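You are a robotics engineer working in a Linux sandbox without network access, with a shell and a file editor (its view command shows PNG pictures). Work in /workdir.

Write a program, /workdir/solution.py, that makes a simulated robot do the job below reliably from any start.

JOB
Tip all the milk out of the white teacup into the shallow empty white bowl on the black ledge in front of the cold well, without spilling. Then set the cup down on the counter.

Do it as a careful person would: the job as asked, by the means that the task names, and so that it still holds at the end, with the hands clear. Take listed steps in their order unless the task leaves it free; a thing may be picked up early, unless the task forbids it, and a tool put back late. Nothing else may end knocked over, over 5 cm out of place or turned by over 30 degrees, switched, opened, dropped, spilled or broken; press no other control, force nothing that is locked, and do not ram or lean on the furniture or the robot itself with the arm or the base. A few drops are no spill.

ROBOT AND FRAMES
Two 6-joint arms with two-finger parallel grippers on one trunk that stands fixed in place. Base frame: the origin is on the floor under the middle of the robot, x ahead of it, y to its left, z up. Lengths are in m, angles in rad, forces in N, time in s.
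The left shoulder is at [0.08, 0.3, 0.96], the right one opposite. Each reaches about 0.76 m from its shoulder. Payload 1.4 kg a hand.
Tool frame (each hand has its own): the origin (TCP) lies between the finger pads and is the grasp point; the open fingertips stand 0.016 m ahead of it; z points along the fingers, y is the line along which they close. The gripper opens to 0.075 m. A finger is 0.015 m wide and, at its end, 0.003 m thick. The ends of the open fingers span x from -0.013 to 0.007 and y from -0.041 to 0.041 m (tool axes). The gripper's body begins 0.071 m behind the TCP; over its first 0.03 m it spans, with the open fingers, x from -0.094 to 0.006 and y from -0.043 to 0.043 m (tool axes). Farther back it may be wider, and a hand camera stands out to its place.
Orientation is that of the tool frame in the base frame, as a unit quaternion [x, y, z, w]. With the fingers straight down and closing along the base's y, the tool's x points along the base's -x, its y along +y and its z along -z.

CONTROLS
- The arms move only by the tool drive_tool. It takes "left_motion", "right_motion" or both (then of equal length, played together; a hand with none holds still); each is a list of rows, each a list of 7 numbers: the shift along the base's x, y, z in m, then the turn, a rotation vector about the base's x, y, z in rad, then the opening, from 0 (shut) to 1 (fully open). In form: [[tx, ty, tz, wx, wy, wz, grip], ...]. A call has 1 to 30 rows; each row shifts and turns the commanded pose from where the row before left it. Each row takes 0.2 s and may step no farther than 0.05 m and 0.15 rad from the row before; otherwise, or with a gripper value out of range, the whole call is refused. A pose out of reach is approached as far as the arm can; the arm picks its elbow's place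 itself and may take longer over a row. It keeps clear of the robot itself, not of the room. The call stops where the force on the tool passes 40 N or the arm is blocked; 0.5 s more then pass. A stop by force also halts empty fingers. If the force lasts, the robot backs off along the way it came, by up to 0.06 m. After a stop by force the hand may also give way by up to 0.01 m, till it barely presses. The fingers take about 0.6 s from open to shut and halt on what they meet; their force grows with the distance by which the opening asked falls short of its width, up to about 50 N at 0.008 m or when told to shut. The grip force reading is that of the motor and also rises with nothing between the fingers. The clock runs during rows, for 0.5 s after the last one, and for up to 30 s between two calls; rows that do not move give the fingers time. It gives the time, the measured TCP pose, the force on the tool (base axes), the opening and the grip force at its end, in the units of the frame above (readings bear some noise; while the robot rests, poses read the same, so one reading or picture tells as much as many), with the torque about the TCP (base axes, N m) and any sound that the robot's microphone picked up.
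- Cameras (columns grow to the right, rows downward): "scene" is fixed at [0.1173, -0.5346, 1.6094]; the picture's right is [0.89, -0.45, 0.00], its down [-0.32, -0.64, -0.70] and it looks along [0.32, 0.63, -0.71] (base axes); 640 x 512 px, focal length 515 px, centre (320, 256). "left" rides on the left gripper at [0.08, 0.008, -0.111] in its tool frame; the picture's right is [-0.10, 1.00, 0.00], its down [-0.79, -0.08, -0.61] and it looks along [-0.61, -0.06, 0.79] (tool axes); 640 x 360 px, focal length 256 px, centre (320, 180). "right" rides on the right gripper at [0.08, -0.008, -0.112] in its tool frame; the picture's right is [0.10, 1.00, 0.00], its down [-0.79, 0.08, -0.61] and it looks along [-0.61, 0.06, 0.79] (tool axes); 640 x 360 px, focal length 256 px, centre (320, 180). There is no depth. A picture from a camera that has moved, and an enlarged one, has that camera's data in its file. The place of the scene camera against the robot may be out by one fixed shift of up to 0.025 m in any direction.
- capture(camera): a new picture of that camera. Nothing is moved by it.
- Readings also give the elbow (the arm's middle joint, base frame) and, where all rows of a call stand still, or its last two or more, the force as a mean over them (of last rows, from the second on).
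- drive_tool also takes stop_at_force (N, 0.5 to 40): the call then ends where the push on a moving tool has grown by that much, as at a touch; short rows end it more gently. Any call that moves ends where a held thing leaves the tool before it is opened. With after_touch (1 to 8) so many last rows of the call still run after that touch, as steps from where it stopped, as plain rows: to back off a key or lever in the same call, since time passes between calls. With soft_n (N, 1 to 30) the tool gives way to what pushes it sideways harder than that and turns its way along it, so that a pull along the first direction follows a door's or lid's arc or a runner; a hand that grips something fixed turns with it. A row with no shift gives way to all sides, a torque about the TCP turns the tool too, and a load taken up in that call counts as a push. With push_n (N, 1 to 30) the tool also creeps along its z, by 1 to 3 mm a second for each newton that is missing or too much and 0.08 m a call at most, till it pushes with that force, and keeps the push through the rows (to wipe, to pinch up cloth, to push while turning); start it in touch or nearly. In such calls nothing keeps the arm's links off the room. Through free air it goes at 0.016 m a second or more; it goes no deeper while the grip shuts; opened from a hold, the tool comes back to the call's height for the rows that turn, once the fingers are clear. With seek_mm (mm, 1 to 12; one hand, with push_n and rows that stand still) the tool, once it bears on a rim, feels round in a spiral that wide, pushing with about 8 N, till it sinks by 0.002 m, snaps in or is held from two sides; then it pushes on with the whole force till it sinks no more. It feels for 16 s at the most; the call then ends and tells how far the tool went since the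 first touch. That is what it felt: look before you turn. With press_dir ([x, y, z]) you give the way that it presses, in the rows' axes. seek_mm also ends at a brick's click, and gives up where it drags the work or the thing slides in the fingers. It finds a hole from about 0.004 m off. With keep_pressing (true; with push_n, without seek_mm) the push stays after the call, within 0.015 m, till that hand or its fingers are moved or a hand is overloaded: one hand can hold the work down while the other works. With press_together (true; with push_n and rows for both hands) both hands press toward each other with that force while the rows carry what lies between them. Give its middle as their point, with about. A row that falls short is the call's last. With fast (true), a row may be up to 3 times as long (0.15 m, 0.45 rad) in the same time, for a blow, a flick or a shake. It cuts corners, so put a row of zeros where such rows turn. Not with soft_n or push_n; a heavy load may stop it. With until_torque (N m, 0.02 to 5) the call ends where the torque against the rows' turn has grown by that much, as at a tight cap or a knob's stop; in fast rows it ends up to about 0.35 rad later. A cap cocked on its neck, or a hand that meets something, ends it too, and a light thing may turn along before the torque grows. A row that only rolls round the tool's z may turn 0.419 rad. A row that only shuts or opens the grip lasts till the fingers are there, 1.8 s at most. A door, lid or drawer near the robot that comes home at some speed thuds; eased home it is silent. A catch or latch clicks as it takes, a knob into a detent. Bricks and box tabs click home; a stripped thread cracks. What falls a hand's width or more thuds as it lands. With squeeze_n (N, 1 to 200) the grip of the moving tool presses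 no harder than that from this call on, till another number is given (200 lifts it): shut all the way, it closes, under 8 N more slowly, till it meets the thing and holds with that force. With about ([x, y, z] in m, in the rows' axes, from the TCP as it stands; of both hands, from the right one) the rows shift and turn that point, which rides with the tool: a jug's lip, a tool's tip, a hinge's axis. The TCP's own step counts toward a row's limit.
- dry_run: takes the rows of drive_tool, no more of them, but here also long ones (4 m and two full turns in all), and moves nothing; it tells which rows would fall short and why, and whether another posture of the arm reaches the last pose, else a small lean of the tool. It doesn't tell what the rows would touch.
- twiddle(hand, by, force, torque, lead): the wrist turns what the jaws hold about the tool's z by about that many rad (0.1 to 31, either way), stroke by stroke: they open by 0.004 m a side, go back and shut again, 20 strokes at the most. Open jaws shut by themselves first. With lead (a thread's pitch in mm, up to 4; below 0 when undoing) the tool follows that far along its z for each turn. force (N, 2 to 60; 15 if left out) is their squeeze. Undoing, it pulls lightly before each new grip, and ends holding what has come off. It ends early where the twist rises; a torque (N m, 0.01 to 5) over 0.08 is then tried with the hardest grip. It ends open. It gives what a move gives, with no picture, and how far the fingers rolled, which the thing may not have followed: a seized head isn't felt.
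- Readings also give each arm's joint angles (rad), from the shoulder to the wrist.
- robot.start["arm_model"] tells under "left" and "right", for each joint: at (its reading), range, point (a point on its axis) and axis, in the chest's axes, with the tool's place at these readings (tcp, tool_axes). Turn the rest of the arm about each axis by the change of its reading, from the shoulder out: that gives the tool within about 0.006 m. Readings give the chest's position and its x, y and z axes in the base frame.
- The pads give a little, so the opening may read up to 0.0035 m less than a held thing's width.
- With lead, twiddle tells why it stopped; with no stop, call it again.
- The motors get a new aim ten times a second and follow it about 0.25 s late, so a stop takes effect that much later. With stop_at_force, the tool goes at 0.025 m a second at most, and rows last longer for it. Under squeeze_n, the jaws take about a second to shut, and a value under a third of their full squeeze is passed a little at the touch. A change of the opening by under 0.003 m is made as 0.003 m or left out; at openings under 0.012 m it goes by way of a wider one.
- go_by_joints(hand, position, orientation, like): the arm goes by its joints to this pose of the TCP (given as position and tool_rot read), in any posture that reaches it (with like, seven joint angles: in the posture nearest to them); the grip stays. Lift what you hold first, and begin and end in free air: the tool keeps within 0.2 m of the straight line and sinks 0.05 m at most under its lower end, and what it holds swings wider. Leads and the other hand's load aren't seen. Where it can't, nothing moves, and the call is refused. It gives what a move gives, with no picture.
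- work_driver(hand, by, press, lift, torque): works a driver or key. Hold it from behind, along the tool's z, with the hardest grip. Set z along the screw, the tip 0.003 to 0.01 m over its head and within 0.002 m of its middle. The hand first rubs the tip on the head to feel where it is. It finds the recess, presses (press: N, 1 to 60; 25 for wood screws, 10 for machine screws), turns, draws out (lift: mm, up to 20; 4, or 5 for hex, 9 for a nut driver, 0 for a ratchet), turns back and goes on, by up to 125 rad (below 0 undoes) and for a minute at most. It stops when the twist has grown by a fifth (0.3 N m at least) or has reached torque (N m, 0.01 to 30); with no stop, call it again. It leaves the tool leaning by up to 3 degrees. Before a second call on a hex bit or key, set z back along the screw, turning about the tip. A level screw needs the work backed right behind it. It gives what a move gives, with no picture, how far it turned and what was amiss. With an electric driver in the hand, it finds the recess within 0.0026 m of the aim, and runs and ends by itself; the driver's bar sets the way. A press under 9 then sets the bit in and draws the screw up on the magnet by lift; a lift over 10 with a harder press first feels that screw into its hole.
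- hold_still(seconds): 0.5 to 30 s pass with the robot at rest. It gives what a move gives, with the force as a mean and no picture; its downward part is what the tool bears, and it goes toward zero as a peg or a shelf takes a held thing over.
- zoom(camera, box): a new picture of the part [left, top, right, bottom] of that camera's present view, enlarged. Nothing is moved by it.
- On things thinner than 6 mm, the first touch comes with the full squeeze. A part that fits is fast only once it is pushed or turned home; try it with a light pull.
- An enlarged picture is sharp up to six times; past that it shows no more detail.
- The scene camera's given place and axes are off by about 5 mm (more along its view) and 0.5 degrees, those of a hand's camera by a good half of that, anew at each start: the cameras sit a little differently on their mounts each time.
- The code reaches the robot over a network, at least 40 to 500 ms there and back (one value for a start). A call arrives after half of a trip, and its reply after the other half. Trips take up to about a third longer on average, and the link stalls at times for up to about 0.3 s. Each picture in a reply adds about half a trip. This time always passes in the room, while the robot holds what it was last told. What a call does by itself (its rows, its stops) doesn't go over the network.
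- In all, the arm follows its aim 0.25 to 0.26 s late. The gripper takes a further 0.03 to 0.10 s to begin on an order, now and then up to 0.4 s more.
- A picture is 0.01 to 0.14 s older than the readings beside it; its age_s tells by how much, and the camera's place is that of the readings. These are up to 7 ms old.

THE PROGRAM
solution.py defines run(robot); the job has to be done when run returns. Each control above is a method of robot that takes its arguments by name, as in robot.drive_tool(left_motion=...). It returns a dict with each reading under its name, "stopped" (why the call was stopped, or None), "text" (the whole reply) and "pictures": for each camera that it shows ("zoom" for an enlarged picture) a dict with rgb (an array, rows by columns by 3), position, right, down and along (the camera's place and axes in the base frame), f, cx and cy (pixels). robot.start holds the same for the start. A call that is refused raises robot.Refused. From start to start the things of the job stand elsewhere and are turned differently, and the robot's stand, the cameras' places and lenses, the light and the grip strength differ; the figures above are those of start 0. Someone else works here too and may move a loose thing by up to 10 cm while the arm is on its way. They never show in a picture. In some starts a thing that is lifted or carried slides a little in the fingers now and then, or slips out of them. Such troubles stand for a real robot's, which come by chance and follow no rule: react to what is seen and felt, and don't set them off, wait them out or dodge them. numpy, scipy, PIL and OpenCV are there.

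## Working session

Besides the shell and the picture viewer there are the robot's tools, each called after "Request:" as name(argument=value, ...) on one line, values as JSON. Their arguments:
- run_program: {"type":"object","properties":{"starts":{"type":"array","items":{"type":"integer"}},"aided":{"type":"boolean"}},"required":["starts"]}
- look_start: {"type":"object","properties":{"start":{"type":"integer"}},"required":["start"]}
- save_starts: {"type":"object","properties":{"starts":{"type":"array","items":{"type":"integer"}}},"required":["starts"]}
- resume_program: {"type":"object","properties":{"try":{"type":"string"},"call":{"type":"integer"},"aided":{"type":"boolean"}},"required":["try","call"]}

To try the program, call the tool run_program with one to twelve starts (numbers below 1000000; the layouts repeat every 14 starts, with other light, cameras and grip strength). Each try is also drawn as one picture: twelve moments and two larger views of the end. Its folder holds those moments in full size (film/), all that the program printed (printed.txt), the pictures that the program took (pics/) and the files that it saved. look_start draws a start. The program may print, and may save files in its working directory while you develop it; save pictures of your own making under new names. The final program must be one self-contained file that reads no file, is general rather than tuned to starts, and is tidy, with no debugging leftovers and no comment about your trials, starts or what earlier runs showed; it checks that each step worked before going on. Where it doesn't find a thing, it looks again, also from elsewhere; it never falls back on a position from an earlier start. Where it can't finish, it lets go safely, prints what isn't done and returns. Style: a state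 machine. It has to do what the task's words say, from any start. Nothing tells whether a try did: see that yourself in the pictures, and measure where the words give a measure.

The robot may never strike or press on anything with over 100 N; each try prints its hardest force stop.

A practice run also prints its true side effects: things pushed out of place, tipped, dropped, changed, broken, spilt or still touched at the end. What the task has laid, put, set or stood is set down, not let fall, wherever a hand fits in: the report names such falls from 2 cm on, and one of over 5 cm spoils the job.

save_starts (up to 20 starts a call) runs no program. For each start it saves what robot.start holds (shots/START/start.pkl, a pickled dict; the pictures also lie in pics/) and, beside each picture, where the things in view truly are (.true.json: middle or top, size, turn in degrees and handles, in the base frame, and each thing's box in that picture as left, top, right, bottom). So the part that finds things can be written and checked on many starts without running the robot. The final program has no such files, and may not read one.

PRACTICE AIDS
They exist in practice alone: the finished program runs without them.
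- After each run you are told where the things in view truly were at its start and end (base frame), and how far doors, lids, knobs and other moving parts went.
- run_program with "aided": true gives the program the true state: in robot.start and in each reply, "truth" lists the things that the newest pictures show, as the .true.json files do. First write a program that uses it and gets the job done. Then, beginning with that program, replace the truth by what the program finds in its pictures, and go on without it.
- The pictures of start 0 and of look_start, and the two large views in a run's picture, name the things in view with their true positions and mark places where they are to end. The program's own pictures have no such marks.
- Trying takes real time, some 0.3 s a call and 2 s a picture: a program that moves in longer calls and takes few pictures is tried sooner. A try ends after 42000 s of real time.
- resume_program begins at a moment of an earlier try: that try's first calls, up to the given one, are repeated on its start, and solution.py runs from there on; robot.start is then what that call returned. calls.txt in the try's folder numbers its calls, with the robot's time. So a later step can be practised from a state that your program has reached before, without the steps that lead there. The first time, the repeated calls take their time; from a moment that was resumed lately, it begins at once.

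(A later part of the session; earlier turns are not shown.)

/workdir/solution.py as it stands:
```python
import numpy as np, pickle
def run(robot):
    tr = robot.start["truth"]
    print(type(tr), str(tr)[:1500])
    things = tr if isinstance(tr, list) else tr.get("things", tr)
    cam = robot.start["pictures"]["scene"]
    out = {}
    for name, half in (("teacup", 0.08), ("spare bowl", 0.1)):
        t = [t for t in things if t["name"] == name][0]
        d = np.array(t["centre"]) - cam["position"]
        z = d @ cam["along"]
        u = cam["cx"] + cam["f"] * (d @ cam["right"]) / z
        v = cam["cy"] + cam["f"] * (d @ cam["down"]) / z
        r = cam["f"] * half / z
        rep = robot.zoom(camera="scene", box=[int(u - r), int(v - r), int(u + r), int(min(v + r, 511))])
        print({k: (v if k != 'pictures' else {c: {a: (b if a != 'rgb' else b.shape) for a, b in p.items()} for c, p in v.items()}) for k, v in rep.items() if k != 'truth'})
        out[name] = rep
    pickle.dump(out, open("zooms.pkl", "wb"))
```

View /tmp/z.png

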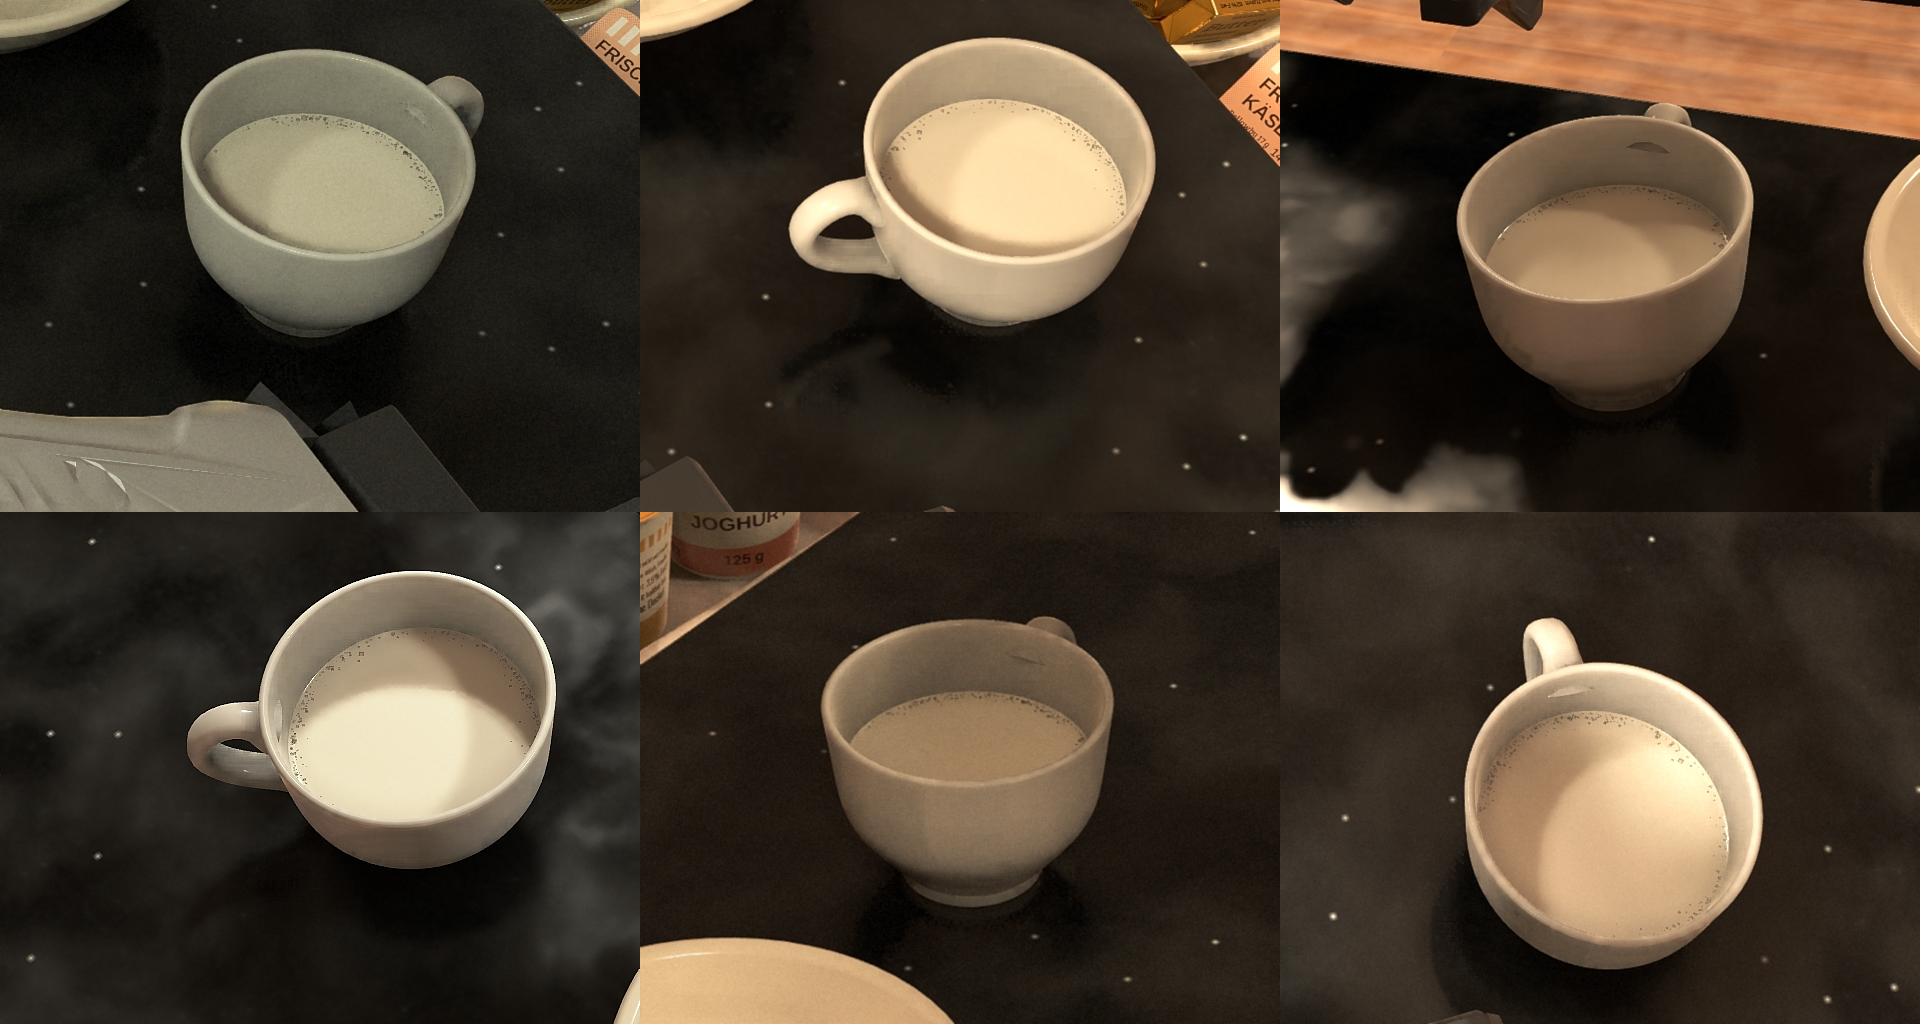

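View /workdir/runs/002_start0/film.png

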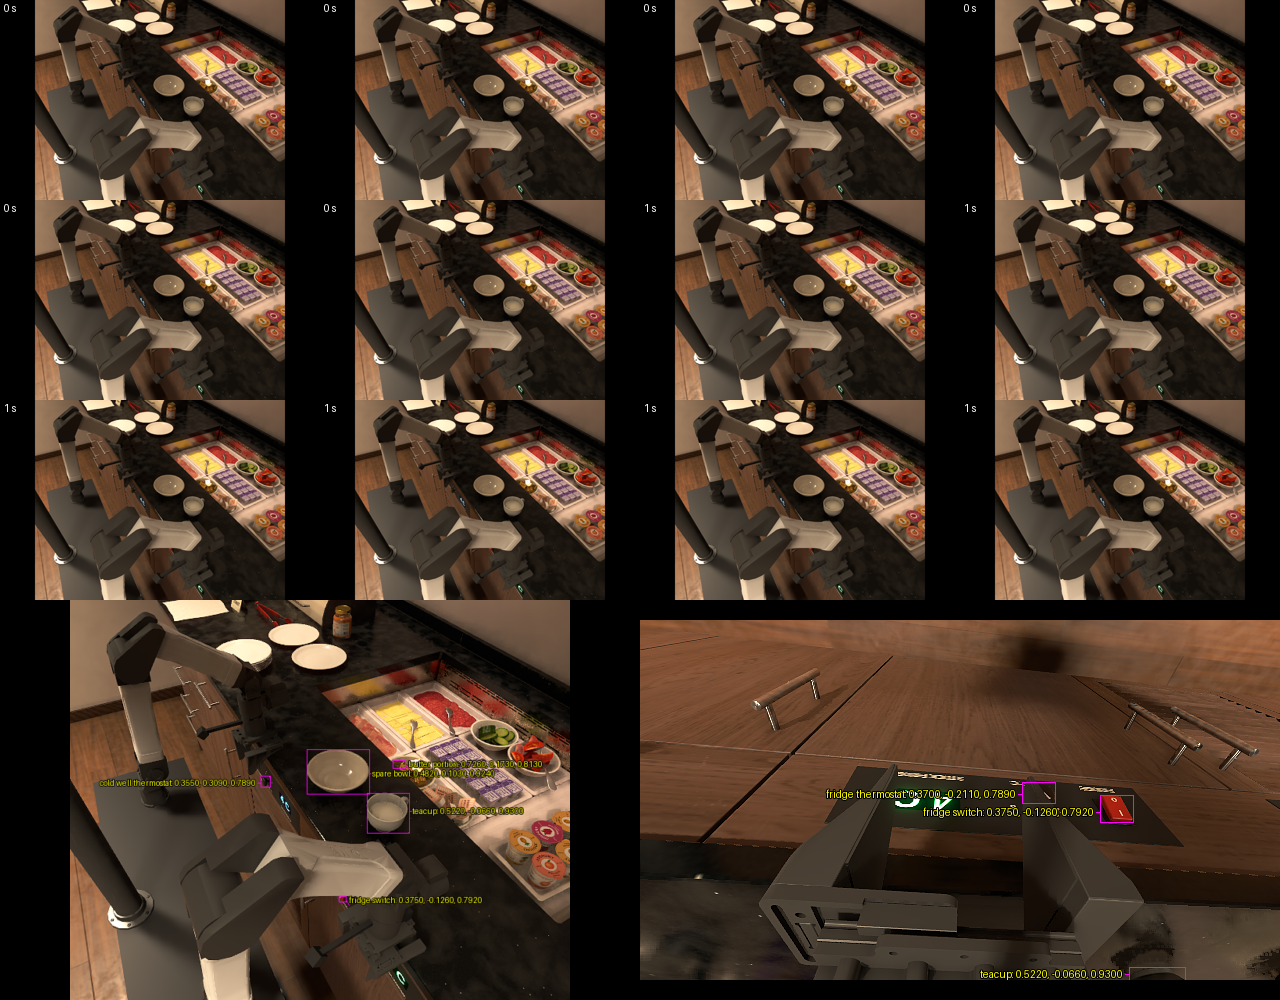

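```bash
cd /workdir; python3 -c "
from PIL import Image
import pickle
W=Image.new('RGB',(1280,1024))
for i,s in enumerate([0,4,7,11]):
    d=pickle.load(open(f'runs/002_start{s}/zooms.pkl','rb'))
    W.paste(Image.fromarray(d['spare bowl']['pictures']['zoom']['rgb']),((i%2)*640,(i//2)*512))
W.resize((960,768)).save('/tmp/z.png')
"
```

```text
(no output)
```

View /tmp/z.png

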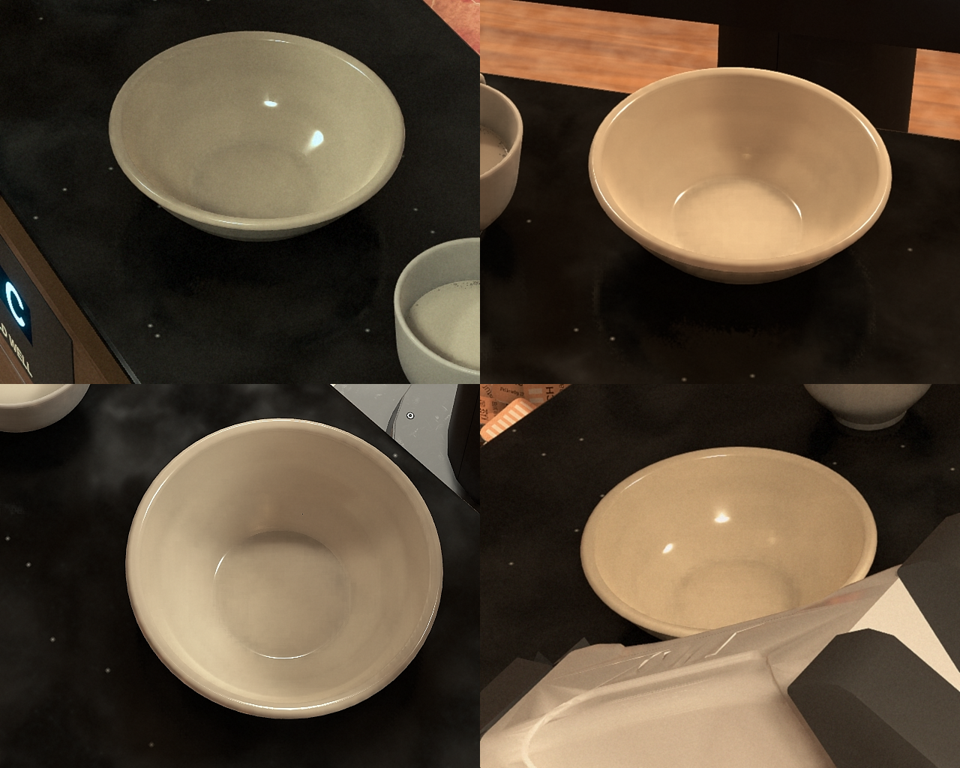

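```bash
mkdir -p /workdir/dev; cd /workdir; cat > dev/base.py <<'EOF'
import numpy as np, pickle, cv2
from scipy.spatial.transform import Rotation as Rot
UP=np.array([0,0,1.])
def rv(v): return Rot.from_rotvec(v).as_matrix()
def lg(R): return Rot.from_matrix(R).as_rotvec()
def pose(R,p):
    T=np.eye(4);T[:3,:3]=R;T[:3,3]=p;return T
def inv(T): return np.linalg.inv(T)
def hd(a): return np.array([np.cos(a),np.sin(a),0.])
DOWN=np.diag([-1.,1,-1])
def toolR(yaw,pitch,lean=0.):
    return rv(UP*yaw)@rv([lean,0,0])@rv([0,-pitch,0])@DOWN
def ik(T,side='right',chest=0.96):
    sy=-0.3 if side=='right' else 0.3
    x,y,z=T[:3,0],T[:3,1],T[:3,2]
    W=T[:3,3]-0.1663*z-0.044*x-np.array([0.06,sy,chest])
    q1=np.arctan2(W[1],W[0]); e=hd(q1); n=np.cross(UP,e)
    a=np.arctan2(z@e,z[2])%(2*np.pi)
    q5=np.arcsin(np.clip(z@n,-1,1))
    x5=np.cos(a)*e-np.sin(a)*UP
    q6=np.arctan2(-(x5@y),x5@x)
    r=W@e-0.02-0.074*np.sin(a); h=W[2]-0.074*np.cos(a)
    d=np.hypot(r,h)
    c=(d*d-0.264**2-0.2523**2)/(2*0.264*0.2523)
    b=np.arccos(np.clip(c,-1,1))
    q2=np.arctan2(r,h)-np.arctan2(0.2523*np.sin(b),0.264+0.2523*np.cos(b))
    q3=b+0.24
    return np.array([q1,q2,q3,a-q2-q3,q5,q6]),d
class Dev:
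    def __init__(s,robot):
        s.r=robot; s.last=robot.start; s.log=[('start',None,robot.start)]
        s.cmd={h:s.read(h) for h in('left','right')}; s.grip={h:min(1.,s.last[h+'_opening']/0.075) for h in('left','right')}
    def read(s,h,rep=None):
        rep=rep or s.last
        return pose(Rot.from_quat(rep[h+'_tool_rot']).as_matrix(),rep[h+'_position'])
    def rec(s,tag,rep):
        s.log.append((tag,{k:v.copy() for k,v in s.cmd.items()},rep))
        if 'right_position' in rep: s.last=rep
        if rep.get('stopped'): print(tag,'stopped',rep['stopped'])
        return rep
    def path(s,h,Ts,tag='',grip=None,**kw):
        if grip is not None: s.grip[h]=grip
        for i in range(0,len(Ts),30):
            rows=[]
            for T in Ts[i:i+30]:
                C=s.cmd[h]
                rows.append([*map(float,T[:3,3]-C[:3,3]),*map(float,lg(T[:3,:3]@C[:3,:3].T)),s.grip[h]]); s.cmd[h]=T
            rep=s.rec(tag,s.r.drive_tool(**{h+'_motion':rows},**kw))
        return rep
    def go(s,h,T,tag='',v=0.03,w=0.1,grip=None,**kw):
        C=s.cmd[h]; d=T[:3,3]-C[:3,3]; r=lg(T[:3,:3]@C[:3,:3].T)
        n=int(max(np.linalg.norm(d)/v,np.linalg.norm(r)/w))+1
        return s.path(h,[pose(rv(r*k/n)@C[:3,:3],C[:3,3]+d*k/n) for k in range(1,n+1)],tag,grip,**kw)
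    def cap(s,c,tag=''): return s.rec(tag,s.r.capture(camera=c))
    def zoom(s,c,p,half,tag=''):
        cam=s.r.start['pictures'][c]
        d=np.array(p)-cam['position']; z=d@cam['along']
        u=cam['cx']+cam['f']*(d@cam['right'])/z; v=cam['cy']+cam['f']*(d@cam['down'])/z; r=cam['f']*half/z
        return s.rec(tag,s.r.zoom(camera=c,box=[int(max(u-r,0)),int(max(v-r,0)),int(min(u+r,640)),int(min(v+r,512))]))
    def truth(s,name):
        for _,_,rep in s.log[::-1]:
            for t in rep.get('truth') or []:
                if t['name']==name: return t
    def save(s): pickle.dump(s.log,open('log.pkl','wb'))
EOF
cat > dev/e1.py <<'EOF'
def run(robot):
    D=Dev(robot)
    try:
        t=D.truth('teacup'); c=np.array(t['centre'])-0.013*hd(np.radians(t['yaw'])); c[2]=t['foot_top_z'][1]
        b=np.array(D.truth('spare bowl')['centre'])
        for h in('left','right'):
            T=D.cmd[h].copy(); T[2,3]+=0.18; D.go(h,T,'up')
        yl=np.arctan2(b[1]-0.3,b[0]-0.06)-0.4
        D.go('left',pose(toolR(yl,0.6),b-0.16*hd(yl)+UP*0.17),'lview'); D.cap('left','lview')
        yaw=np.arctan2(c[1]+0.3,c[0]-0.06)-0.1
        g=c+0.0415*hd(yaw-np.pi/2)
        D.go('right',pose(toolR(yaw,0.8),g-0.06*hd(yaw)+UP*0.12),'hi'); D.cap('right','hi')
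        D.go('right',pose(toolR(yaw,0.87),g-0.02*hd(yaw)+UP*0.06),'mid',grip=0.45); D.cap('right','mid')
        t=D.truth('teacup'); c=np.array(t['centre'])-0.013*hd(np.radians(t['yaw'])); c[2]=t['foot_top_z'][1]
        g=c+0.0415*hd(yaw-np.pi/2)
        D.go('right',pose(toolR(yaw,0.87),c-0.09*hd(yaw)+UP*0.06),'back')
        D.go('right',pose(toolR(yaw,0.87),c-0.09*hd(yaw)+UP*0.0),'side',grip=1); D.cap('right','side')
        D.rec('side',robot.zoom(camera='right',box=[220,90,420,230]))
        D.go('right',pose(toolR(yaw,0.87),c-0.09*hd(yaw)+UP*0.0),'shut',grip=0); D.cap('right','shut')
        D.zoom('scene',c-0.09*hd(yaw),0.13,'fing')
        D.go('right',pose(toolR(yaw,0.87),c-0.09*hd(yaw)+UP*0.0),'still')
        D.go('right',pose(toolR(yaw,0.87),c-0.09*hd(yaw)+UP*0.0),'still')
        for k in range(1,6): D.go('right',pose(toolR(yaw,0.87),c-0.09*hd(yaw)+UP*0.003*k),'step')
        for k in range(1,6): D.go('right',pose(toolR(yaw,0.87),c-0.09*hd(yaw)+UP*0.015+0.003*k*hd(yaw-1.57)),'stepy')
        D.go('left',pose(toolR(0,1.4),np.array([0.4,0.3,1.1])),'lview'); D.cap('left','room')
    finally: D.save()
EOF
cat dev/base.py dev/e1.py > solution.py
```

```text
(no output)
```

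Request:
run_program(starts=[12], aided=true)

```text
start 12: the program ran to its end; ended at 28 s after 29 calls; force stops 0; side effects: none; picture: runs/003_start12/film.png
truly, at the start (base frame, m): teacup middle [0.522, -0.191, 0.938], turned 85.0 degrees; spare bowl middle [0.515, 0.027, 0.932], turned 142.0 degrees; fridge thermostat middle [0.373, -0.319, 0.798], turned to -25.0 degrees (shut -75.0, open 75.0); fridge switch middle [0.39, -0.235, 0.8], turned to 10.0 degrees (shut -10.0, open 10.0); cooling switch middle [0.448, 0.282, 0.8], turned to 10.0 degrees (shut -10.0, open 10.0); canopy light switch middle [0.457, 0.356, 0.8], turned to 10.0 degrees (shut -10.0, open 10.0); cold well thermostat middle [0.431, 0.198, 0.798], turned to -25.0 degrees (shut -75.0, open 75.0); foil lid middle [0.723, -0.213, 0.835], its own corners [[0.695, -0.214, 0.837], [0.729, -0.242, 0.844], [0.752, -0.212, 0.833], [0.717, -0.186, 0.827]], 100% lying open; cream cheese portion middle [0.723, -0.215, 0.827], turned -37.0 degrees
truly, at the end (base frame, m): teacup middle [0.522, -0.191, 0.938], turned 85.0 degrees; spare bowl middle [0.515, 0.027, 0.932], turned 142.0 degrees; fridge switch middle [0.39, -0.235, 0.8], turned to 10.0 degrees (shut -10.0, open 10.0); cooling switch middle [0.448, 0.282, 0.8], turned to 10.0 degrees (shut -10.0, open 10.0); canopy light switch middle [0.457, 0.356, 0.8], turned to 10.0 degrees (shut -10.0, open 10.0); cold well thermostat middle [0.431, 0.198, 0.798], turned to -25.0 degrees (shut -75.0, open 75.0); foil lid middle [0.723, -0.213, 0.835], its own corners [[0.695, -0.214, 0.837], [0.729, -0.242, 0.844], [0.752, -0.212, 0.833], [0.717, -0.186, 0.827]], 100% lying open; cream cheese portion middle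 [0.723, -0.215, 0.827], turned -37.0 degrees; foil lid middle [0.748, -0.173, 0.839], its own corners [[0.723, -0.171, 0.824], [0.737, -0.189, 0.863], [0.772, -0.175, 0.854], [0.758, -0.158, 0.817]], 64% lying open; cream cheese portion middle [0.75, -0.18, 0.835], turned -50.0 degrees; foil lid middle [0.753, -0.214, 0.836], its own corners [[0.741, -0.228, 0.858], [0.768, -0.192, 0.852], [0.766, -0.2, 0.814], [0.738, -0.234, 0.82]], 21% lying open; cream cheese portion middle [0.759, -0.219, 0.836], turned 51.0 degrees; foil lid middle [0.75, -0.183, 0.819], its own corners [[0.721, -0.185, 0.819], [0.756, -0.208, 0.836], [0.778, -0.18, 0.82], [0.744, -0.159, 0.804]], 100% lying open; foil lid middle [0.75, -0.143, 0.833], its own corners [[0.732, -0.122, 0.826], [0.732, -0.167, 0.824], [0.768, -0.164, 0.84], [0.766, -0.121, 0.842]], 100% lying open; cream cheese portion middle [0.757, -0.218, 0.795], turned -178.0 degrees; foil lid middle [0.771, -0.238, 0.829], its own corners [[0.751, -0.221, 0.816], [0.751, -0.258, 0.843], [0.79, -0.255, 0.841], [0.789, -0.22, 0.816]], 98% lying open
truly, parts that move: fridge thermostat turns from -75 (shut) to 75 (open) degrees: -25 at the start, -25 to -25 on the way, -25 at the end; fridge switch turns from -10 (shut) to 10 (open) degrees: 10 at the start, 10 to 10 on the way, 10 at the end; cooling switch turns from -10 (shut) to 10 (open) degrees: 10 at the start, 10 to 10 on the way, 10 at the end; canopy light switch turns from -10 (shut) to 10 (open) degrees: 10 at the start, 10 to 10 on the way, 10 at the end; cold well thermostat turns from -75 (shut) to 75 (open) degrees: -25 at the start, -25 to -25 on the way, -25 at the end
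```

```bash
cd /workdir; cat > dev/show.py <<'EOF'
import sys; sys.path.insert(0,'/workdir/dev')
from base import *
np.set_printoptions(precision=1,suppress=True,linewidth=200)
def load(d): return pickle.load(open(f'/workdir/runs/{d}/log.pkl','rb'))
def rd(rep,h='right'): return pose(Rot.from_quat(rep[h+'_tool_rot']).as_matrix(),rep[h+'_position'])
def table(L,h='right'):
    for i,(tag,cmd,rep) in enumerate(L):
        if cmd and h+'_position' in rep:
            T=rd(rep,h); C=cmd[h]
            t=[t for t in rep.get('truth') or [] if t['name']=='teacup']
            print(i,tag,rep['time_s'],(T[:3,3]-C[:3,3])*1e3,np.degrees(lg(T[:3,:3]@C[:3,:3].T)),rep[h+'_opening'],rep[h+'_grip_force'],rep[h+'_wrist_force'],[(x['centre'],x['yaw'],x['tilt']) for x in t])
def sheet(ims,cols,out,w=640,h=360):
    rows=(len(ims)+cols-1)//cols; S=np.zeros((rows*h,cols*w,3),np.uint8)
    for i,im in enumerate(ims):
        k=min(w/im.shape[1],h/im.shape[0]); m=cv2.resize(im,None,fx=k,fy=k,interpolation=cv2.INTER_AREA)[:h,:w]
        S[i//cols*h:i//cols*h+m.shape[0],i%cols*w:i%cols*w+m.shape[1]]=m
    cv2.imwrite(out,S[...,::-1])
def pics(L):
    for i,(tag,cmd,rep) in enumerate(L):
        for c,p in (rep.get('pictures') or {}).items(): yield i,tag,c,p
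def upright(p): return np.ascontiguousarray(p['rgb'][::-1,::-1] if p['down'][2]>0 else p['rgb'])
EOF
python3 -c "
from dev.show import *
L=load('003_start12'); table(L)
print(L[5][2]['text']); print([(i,t,c) for i,t,c,p in pics(L)])
print(np.round(ik(rd(L[5][2]))[0],3).tolist())
sheet([upright(p) for i,t,c,p in pics(L) if i>0 and 'right_position' not in L[i][2]],3,'/tmp/z.png')
"
```

```text
1 up 1.8 [ 0.  -0.1  0. ] [0. 0. 0.] 0.0749 0.1 [0.7, 0.7, -0.7] [([0.522, -0.191, 0.938], 85.0, 0)]
2 up 3.6 [ -1.9  -0.2 -30.3] [-0.1 -0.2 -0.1] 0.0749 0.0 [-4.8, -0.5, -3.7] [([0.522, -0.191, 0.938], 85.0, 0)]
3 lview 6.4 [ -1.8  -0.2 -30.3] [-0.1 -0.2 -0.1] 0.0749 0.1 [-3.1, -0.1, -1.4] [([0.522, -0.191, 0.938], 85.0, 0)]
5 hi 9.0 [  0.2  -2.4 -33.1] [ 0.2  0.5 -0.5] 0.0749 0.0 [-0.9, 0.6, -0.3] [([0.522, -0.191, 0.938], 85.0, 0)]
7 mid 10.3 [ -0.1  -1.9 -26.1] [ 0.1 -0.9 -0.1] 0.0336 0.1 [-1.6, -0.2, 1.6] [([0.522, -0.191, 0.938], 85.0, 0)]
9 back 11.6 [  4.3  -0.9 -29.1] [ 0.2 -0.8  0.1] 0.0336 0.1 [3.5, 0.6, 1.0] [([0.522, -0.191, 0.938], 85.0, 0)]
10 side 13.1 [  1.1  -1.3 -27.9] [-0.1 -0.7 -0.1] 0.0749 0.0 [-0.3, -1.5, 1.1] [([0.522, -0.191, 0.938], 85.0, 0)]
13 shut 14.6 [  1.1  -1.5 -27.9] [ 0.1 -0.7 -0.1] 0.0 34.8 [-0.3, -0.4, -0.6] [([0.522, -0.191, 0.938], 85.0, 0)]
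16 still 15.7 [  1.1  -1.5 -28. ] [ 0.1 -0.7 -0.1] 0.0 35.0 [-1.4, 0.4, 0.2] [([0.522, -0.191, 0.938], 85.0, 0)]
17 still 16.5 [  1.1  -1.5 -28. ] [ 0.1 -0.7 -0.1] 0.0 34.6 [-0.9, -0.9, 1.4] [([0.522, -0.191, 0.938], 85.0, 0)]
18 step 17.4 [ -0.4  -1.5 -32.5] [-0.1 -0.2 -0.1] 0.0 35.1 [-4.2, -3.1, -3.4] [([0.522, -0.191, 0.938], 85.0, 0)]
19 step 18.1 [ -1.5  -1.8 -35.4] [-0.3  0.2 -0.1] 0.0 35.0 [0.2, -0.3, -2.4] [([0.522, -0.191, 0.938], 85.0, 0)]
20 step 18.9 [ -1.4  -2.  -36.4] [-0.3  0.3 -0.1] 0.0 34.5 [3.3, 0.2, -2.3] [([0.522, -0.191, 0.938], 85.0, 0)]
21 step 19.7 [ -1.4  -1.7 -37.2] [-0.3  0.5 -0.1] 0.0 34.7 [-0.1, -0.5, -2.0] [([0.522, -0.191, 0.938], 85.0, 0)]
22 step 20.6 [ -0.7  -1.6 -37.1] [-0.3  0.5 -0.1] 0.0 34.6 [0.5, -1.4, -2.0] [([0.522, -0.191, 0.938], 85.0, 0)]
23 stepy 21.4 [ -1.1  -0.4 -35.5] [-0.2  0.2 -0.3] 0.0 34.3 [-0.7, 0.4, -1.6] [([0.522, -0.191, 0.938], 85.0, 0)]
24 stepy 22.1 [ -0.6  -0.1 -34.7] [-0.   0.1 -0.2] 0.0 34.6 [0.2, 0.8, -1.9] [([0.522, -0.191, 0.938], 85.0, 0)]
25 stepy 23.0 [ -0.4  -0.  -34.8] [-0.   0.1 -0.2] 0.0 34.6 [1.2, 0.7, -0.9] [([0.522, -0.191, 0.938], 85.0, 0)]
26 stepy 23.8 [ -0.    0.8 -33.7] [-0.   0.1 -0.2] 0.0 34.3 [-2.1, 1.7, -2.2] [([0.522, -0.191, 0.938], 85.0, 0)]
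27 stepy 24.6 [  0.1   0.7 -33.8] [-0.1  0.1 -0.4] 0.0 34.6 [1.9, 1.1, -1.4] [([0.522, -0.191, 0.938], 85.0, 0)]
28 lview 27.8 [  0.1   0.7 -33.8] [-0.1  0.1 -0.4] 0.0 35.1 [2.6, 1.3, -0.7] [([0.522, -0.191, 0.938], 85.0, 0)]
time_s: 9.0
left_position: [0.4198, 0.1589, 1.0734]
left_tool_rot: [0.428, 0.854, -0.131, 0.263]
left_wrist_force: [-1.6, -0.1, -1.2]
left_ft_torque: [0.05, 0.06, 0.05]
left_opening: 0.0749
left_grip_force: 0.1
left_joint angles: [0.284, 0.171, 0.0, 1.316, 1.157, 1.227, -0.557]
left_elbow: [0.122, 0.282, 1.22]
right_position: [0.4658, -0.2539, 1.0559]
right_tool_rot: [-0.044, 0.922, 0.021, 0.385]
right_wrist_force: [-0.9, 0.6, -0.3]
right_ft_torque: [0.01, 0.04, 0.0]
right_opening: 0.0749
right_grip_force: 0.0
right_joint angles: [0.115, -0.007, 0.0, 1.689, 0.667, 1.58, 0.014]
right_elbow: [0.0778, -0.298, 1.2239]
right joints allow a turn about the tool's z of: [2.094, -2.094]
chest position: [0.0001, 0.0001, 0.9601]
chest axes: [[1.0, 0.0, 0.0], [0.0, 1.0, 0.0], [0.0, 0.0, 1.0]]
[(0, 'start', 'scene'), (0, 'start', 'right'), (0, 'start', 'left'), (4, 'lview', 'left'), (6, 'hi', 'right'), (8, 'mid', 'right'), (11, 'side', 'right'), (12, 'side', 'zoom'), (14, 'shut', 'right'), (15, 'fing', 'zoom'), (29, 'room', 'left')]
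[0.115, -0.007, 1.69, 0.667, -0.009, 0.016]
```

View /tmp/z.png

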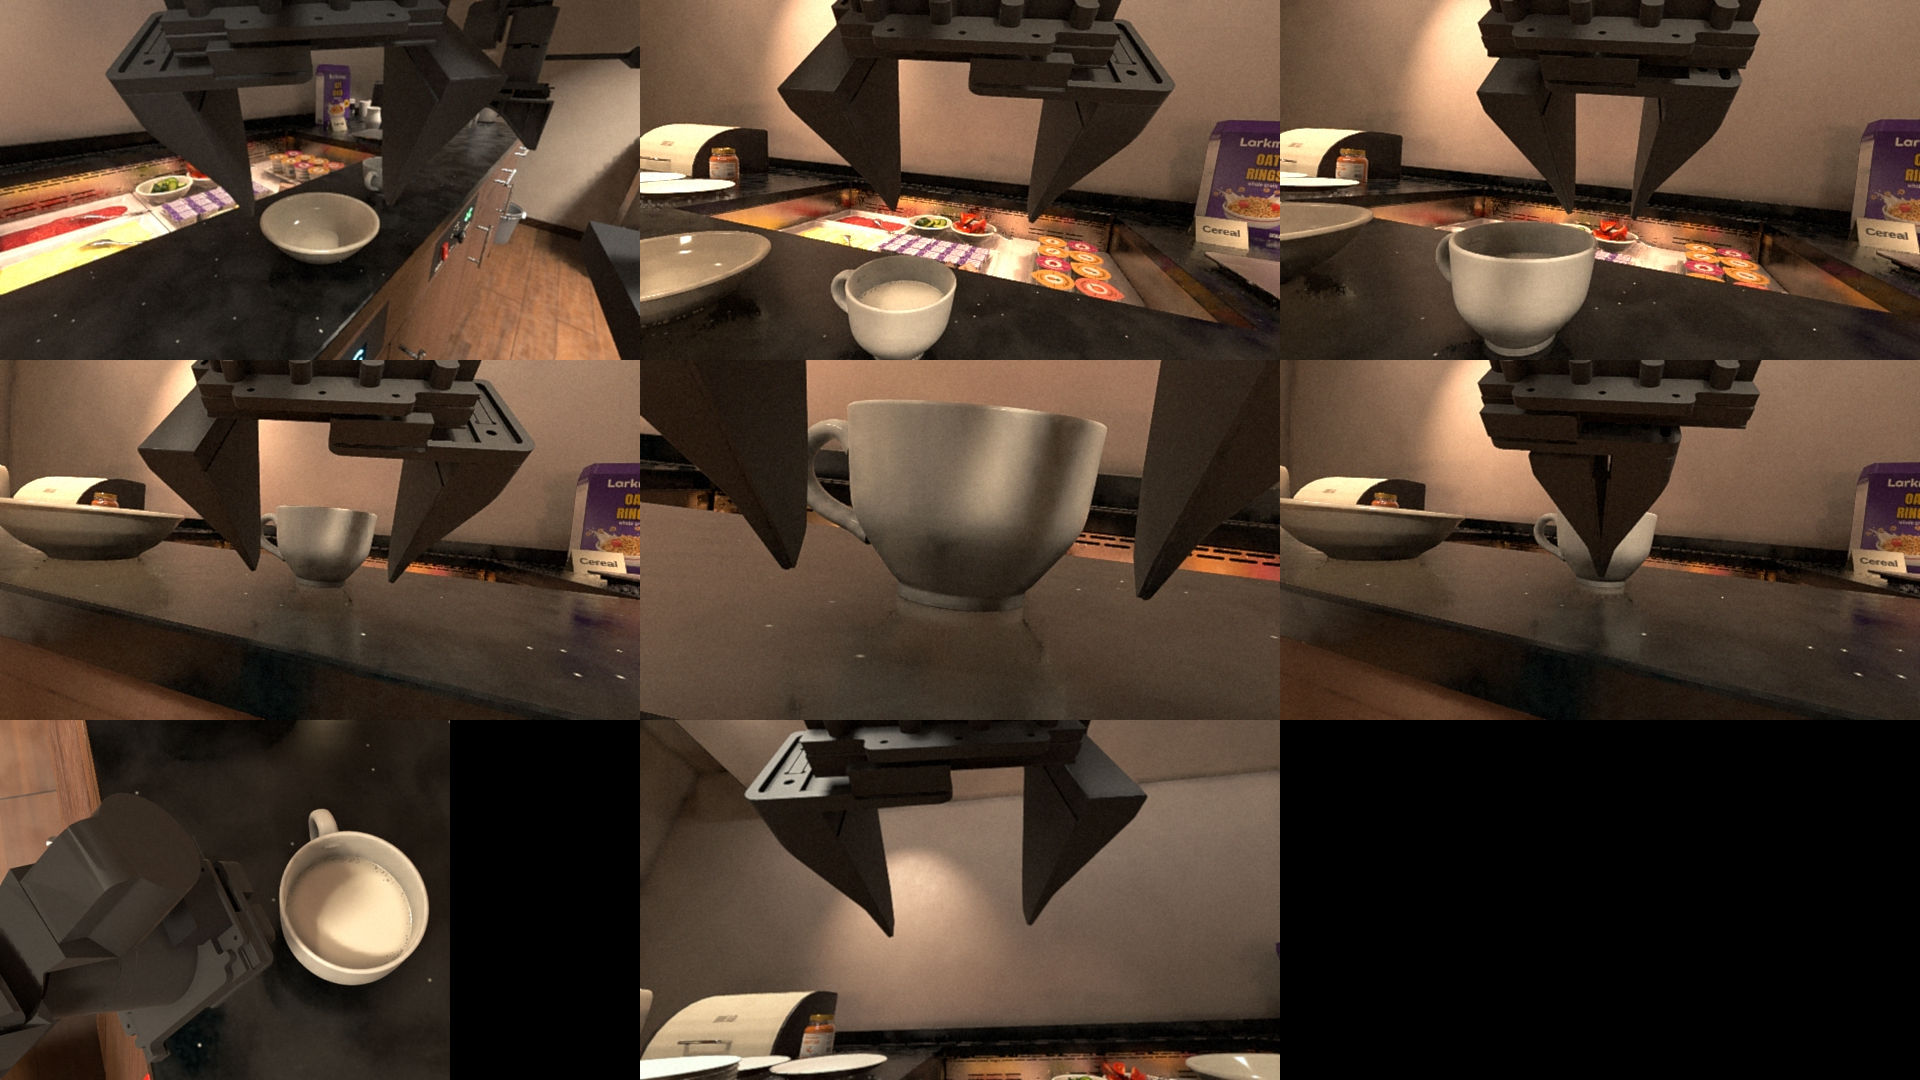

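```bash
cd /workdir; head -5 runs/003_start12/calls.txt | cut -c1-400; python3 -c "
from dev.show import *
L=load('003_start12'); table(L[:4]+L[-2:],'left')
print(L[0][2]['text'][:700]); print(L[2][2]['text'])
for s in range(20):
    d=pickle.load(open(f'shots/{s}/start.pkl','rb')); print(s,d['right_position'],d['left_position'],d['chest position'],d['pictures']['right']['f'])
"
```

```text
1 1.8 s drive_tool
2 3.6 s drive_tool
3 6.4 s drive_tool
4 6.5 s capture
5 9.0 s drive_tool
1 up 1.8 [ -1.7   0.3 -29.5] [-0.  -0.3 -0. ] 0.0749 0.1 [-3.7, 1.3, -2.9] [([0.522, -0.191, 0.938], 85.0, 0)]
2 up 3.6 [ -1.7   0.3 -29.5] [-0.  -0.3  0.1] 0.0749 0.0 [-3.6, 0.7, -2.5] [([0.522, -0.191, 0.938], 85.0, 0)]
3 lview 6.4 [ -0.9   2.6 -28.6] [0.2 0.  0.7] 0.0749 0.1 [-0.1, 2.1, 0.2] [([0.522, -0.191, 0.938], 85.0, 0)]
4 lview 27.8 [  1.2  -0.7 -29.4] [ 0.1  0.4 -0.5] 0.0749 0.0 [2.4, 0.2, 2.2] [([0.522, -0.191, 0.938], 85.0, 0)]
time_s: 0.0
left_position: [0.3083, 0.3023, 0.8847]
left_tool_rot: [0.001, 1.0, 0.003, 0.005]
left_wrist_force: [0.7, 0.5, 0.0]
left_ft_torque: [0.0, 0.0, -0.01]
left_opening: 0.0749
left_grip_force: 0.0
left_joint angles: [-0.005, 0.138, 0.0, 2.063, 0.93, 1.576, -0.005]
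left_elbow: [0.116, 0.3, 1.2218]
right_position: [0.3059, -0.3003, 0.8842]
right_tool_rot: [0.0, 1.0, 0.004, 0.001]
right_wrist_force: [-0.2, 0.5, 0.7]
right_ft_torque: [0.02, -0.05, 0.01]
right_opening: 0.0749
right_grip_force: 0.0
right_joint angles: [-0.005, 0.138, 0.0, 2.066, 0.935, 1.564, -0.005]
right_elbow: [0.116, -0.3002, 1.2209]
chest position: [0.0001, 0.0001, 0.9601]
chest axes: [[1.0, 0.0, 0.0], [0.0, 1.0, 0.0],
time_s: 3.6
left_position: [0.3066, 0.3026, 1.0352]
left_tool_rot: [0.0, 1.0, 0.003, 0.008]
left_wrist_force: [-3.6, 0.7, -2.5]
left_ft_torque: [-0.01, -0.02, -0.01]
left_opening: 0.0749
left_grip_force: 0.0
left_joint angles: [-0.005, 0.077, 0.0, 1.524, 1.525, 1.576, -0.005]
left_elbow: [0.1001, 0.3, 1.2229]
right_position: [0.304, -0.3005, 1.0339]
right_tool_rot: [0.001, 1.0, 0.003, 0.003]
right_wrist_force: [-4.8, -0.5, -3.7]
right_ft_torque: [0.03, -0.04, -0.02]
right_opening: 0.0749
right_grip_force: 0.0
right_joint angles: [-0.007, 0.075, 0.0, 1.532, 1.529, 1.564, -0.005]
right_elbow: [0.1001, -0.3001, 1.2229]
right hand out of reach, approached as far as the arm can: row 6 (row 6: joint 4 at its end (1 is at the shoulder); short by 0.006 m and 0.0 rad)
right joints allow a turn about the tool's z of: [2.094, -2.094]
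chest position: [0.0001, 0.0001, 0.9601]
chest axes: [[1.0, 0.0, 0.0], [0.0, 1.0, 0.0], [0.0, 0.0, 1.0]]
0 [0.3055, -0.2986, 0.8836] [0.3056, 0.3031, 0.8844] [0.0002, -0.0001, 0.9599] 255.8
1 [0.3971, -0.2999, 0.8842] [0.3057, 0.2985, 0.8848] [0.0001, 0.0001, 0.96] 255.8
2 [0.3055, -0.3032, 0.8843] [0.3052, 0.2999, 0.8844] [0.0001, -0.0001, 0.96] 255.8
3 [0.3028, -0.3007, 0.8842] [0.3964, 0.3006, 0.8844] [-0.0, 0.0001, 0.9599] 255.8
4 [0.3066, -0.3001, 0.8844] [0.3063, 0.3022, 0.8851] [0.0001, -0.0001, 0.9601] 255.8
5 [0.3062, -0.2991, 0.8841] [0.2983, 0.2447, 0.8845] [-0.0001, -0.0001, 0.9599] 255.8
6 [0.3001, -0.2463, 0.8844] [0.3076, 0.3033, 0.8854] [-0.0, -0.0002, 0.9601] 255.8
7 [0.3054, -0.2979, 0.884] [0.3023, 0.3004, 0.8876] [0.0001, -0.0, 0.9601] 255.8
8 [0.3068, -0.2998, 0.8843] [0.3071, 0.298, 0.8852] [-0.0, 0.0002, 0.9598] 255.8
9 [0.3062, -0.2977, 0.8845] [0.3052, 0.2975, 0.8844] [0.0, 0.0001, 0.9599] 255.8
10 [0.3974, -0.2978, 0.8848] [0.3081, 0.3014, 0.885] [0.0, -0.0, 0.9599] 255.8
11 [0.3065, -0.3005, 0.8846] [0.305, 0.3026, 0.8849] [0.0001, 0.0001, 0.9601] 255.8
12 [0.3059, -0.3003, 0.8842] [0.3083, 0.3023, 0.8847] [0.0001, 0.0001, 0.9601] 255.8
13 [0.394, -0.3001, 0.8854] [0.307, 0.3002, 0.8863] [0.0, 0.0001, 0.9601] 255.8
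14 [0.3055, -0.2984, 0.8838] [0.305, 0.3025, 0.8841] [0.0001, -0.0001, 0.9599] 255.8
15 [0.3967, -0.3025, 0.8845] [0.3052, 0.3001, 0.8843] [-0.0, -0.0004, 0.96] 255.8
16 [0.306, -0.3003, 0.8849] [0.3048, 0.299, 0.8847] [-0.0, -0.0003, 0.9599] 255.8
17 [0.3027, -0.3005, 0.8845] [0.3968, 0.2998, 0.8854] [0.0001, 0.0, 0.96] 255.8
18 [0.3065, -0.3025, 0.8843] [0.3062, 0.298, 0.885] [-0.0001, 0.0002, 0.96] 255.8
19 [0.3063, -0.2991, 0.8844] [0.3053, 0.298, 0.8855] [0.0001, -0.0001, 0.9599] 255.8
```

```bash
cd /workdir; cat > /tmp/a.py <<'EOF'
from dev.show import *
L=load('003_start12')
p=L[12][2]['pictures']['zoom']; im=upright(p); print(p['f'],p['cx'],p['cy'],im.shape)
a=np.array([208.,46.]); b=np.array([466.,67.])
ang=np.arctan2(*(b-a)[::-1]); s=np.linalg.norm(b-a)/86.; c=(a+b)/2
K=8
X,Y=np.meshgrid(np.arange(-80*K,60*K)/K,np.arange(-10*K,72*K)/K)
mx=c[0]+s*(np.cos(ang)*X-np.sin(ang)*Y); my=c[1]+s*(np.sin(ang)*X+np.cos(ang)*Y)
o=cv2.remap(im,mx.astype('f4'),my.astype('f4'),cv2.INTER_CUBIC)
o=(255*(o/255.)**0.6).astype('u1')
for x in range(-80,60,10):
    for y in range(-10,72,10): cv2.circle(o,((x+80)*K,(y+10)*K),1,(0,255,0),-1)
    cv2.putText(o,str(x),((x+80)*K,12),0,0.4,(0,0,255))
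for y in range(0,72,10): cv2.putText(o,str(y),(0,(y+10)*K),0,0.4,(0,255,255))
cv2.imwrite('/tmp/z.png',o[...,::-1])
EOF
PYTHONPATH=. python3 /tmp/a.py
```

```text
Traceback (most recent call last):
  File "/tmp/a.py", line 1, in <module>
    from dev.show import *
  File "/workdir/dev/show.py", line 2, in <module>
    from base import *
  File "/workdir/dev/base.py", line 1, in <module>
    import numpy as np, pickle, cv2
ModuleNotFoundError: No module named 'cv2'
```

View /tmp/z.png

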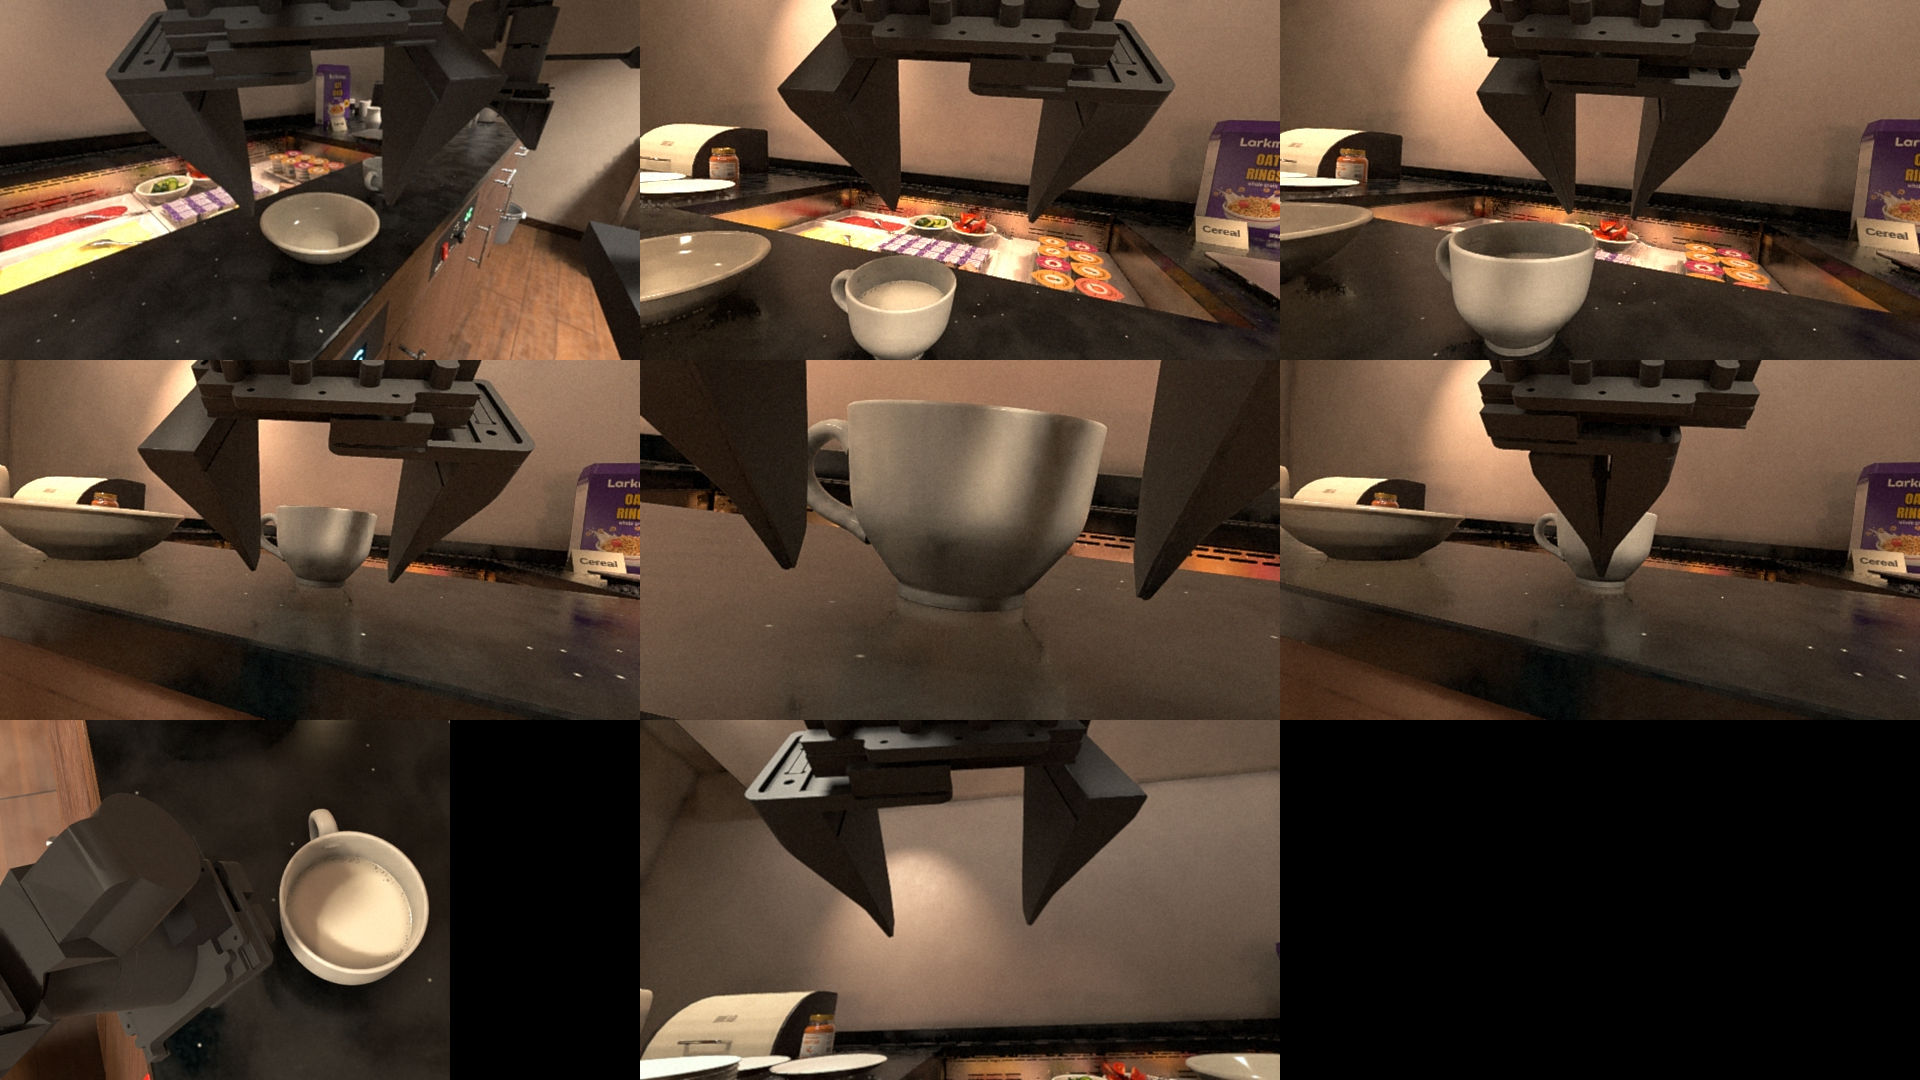

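```bash
cd /workdir; rm /tmp/z.png; python3 - < /tmp/a.py
```

```text
657.7 320.0 231.4 (360, 640, 3)
```

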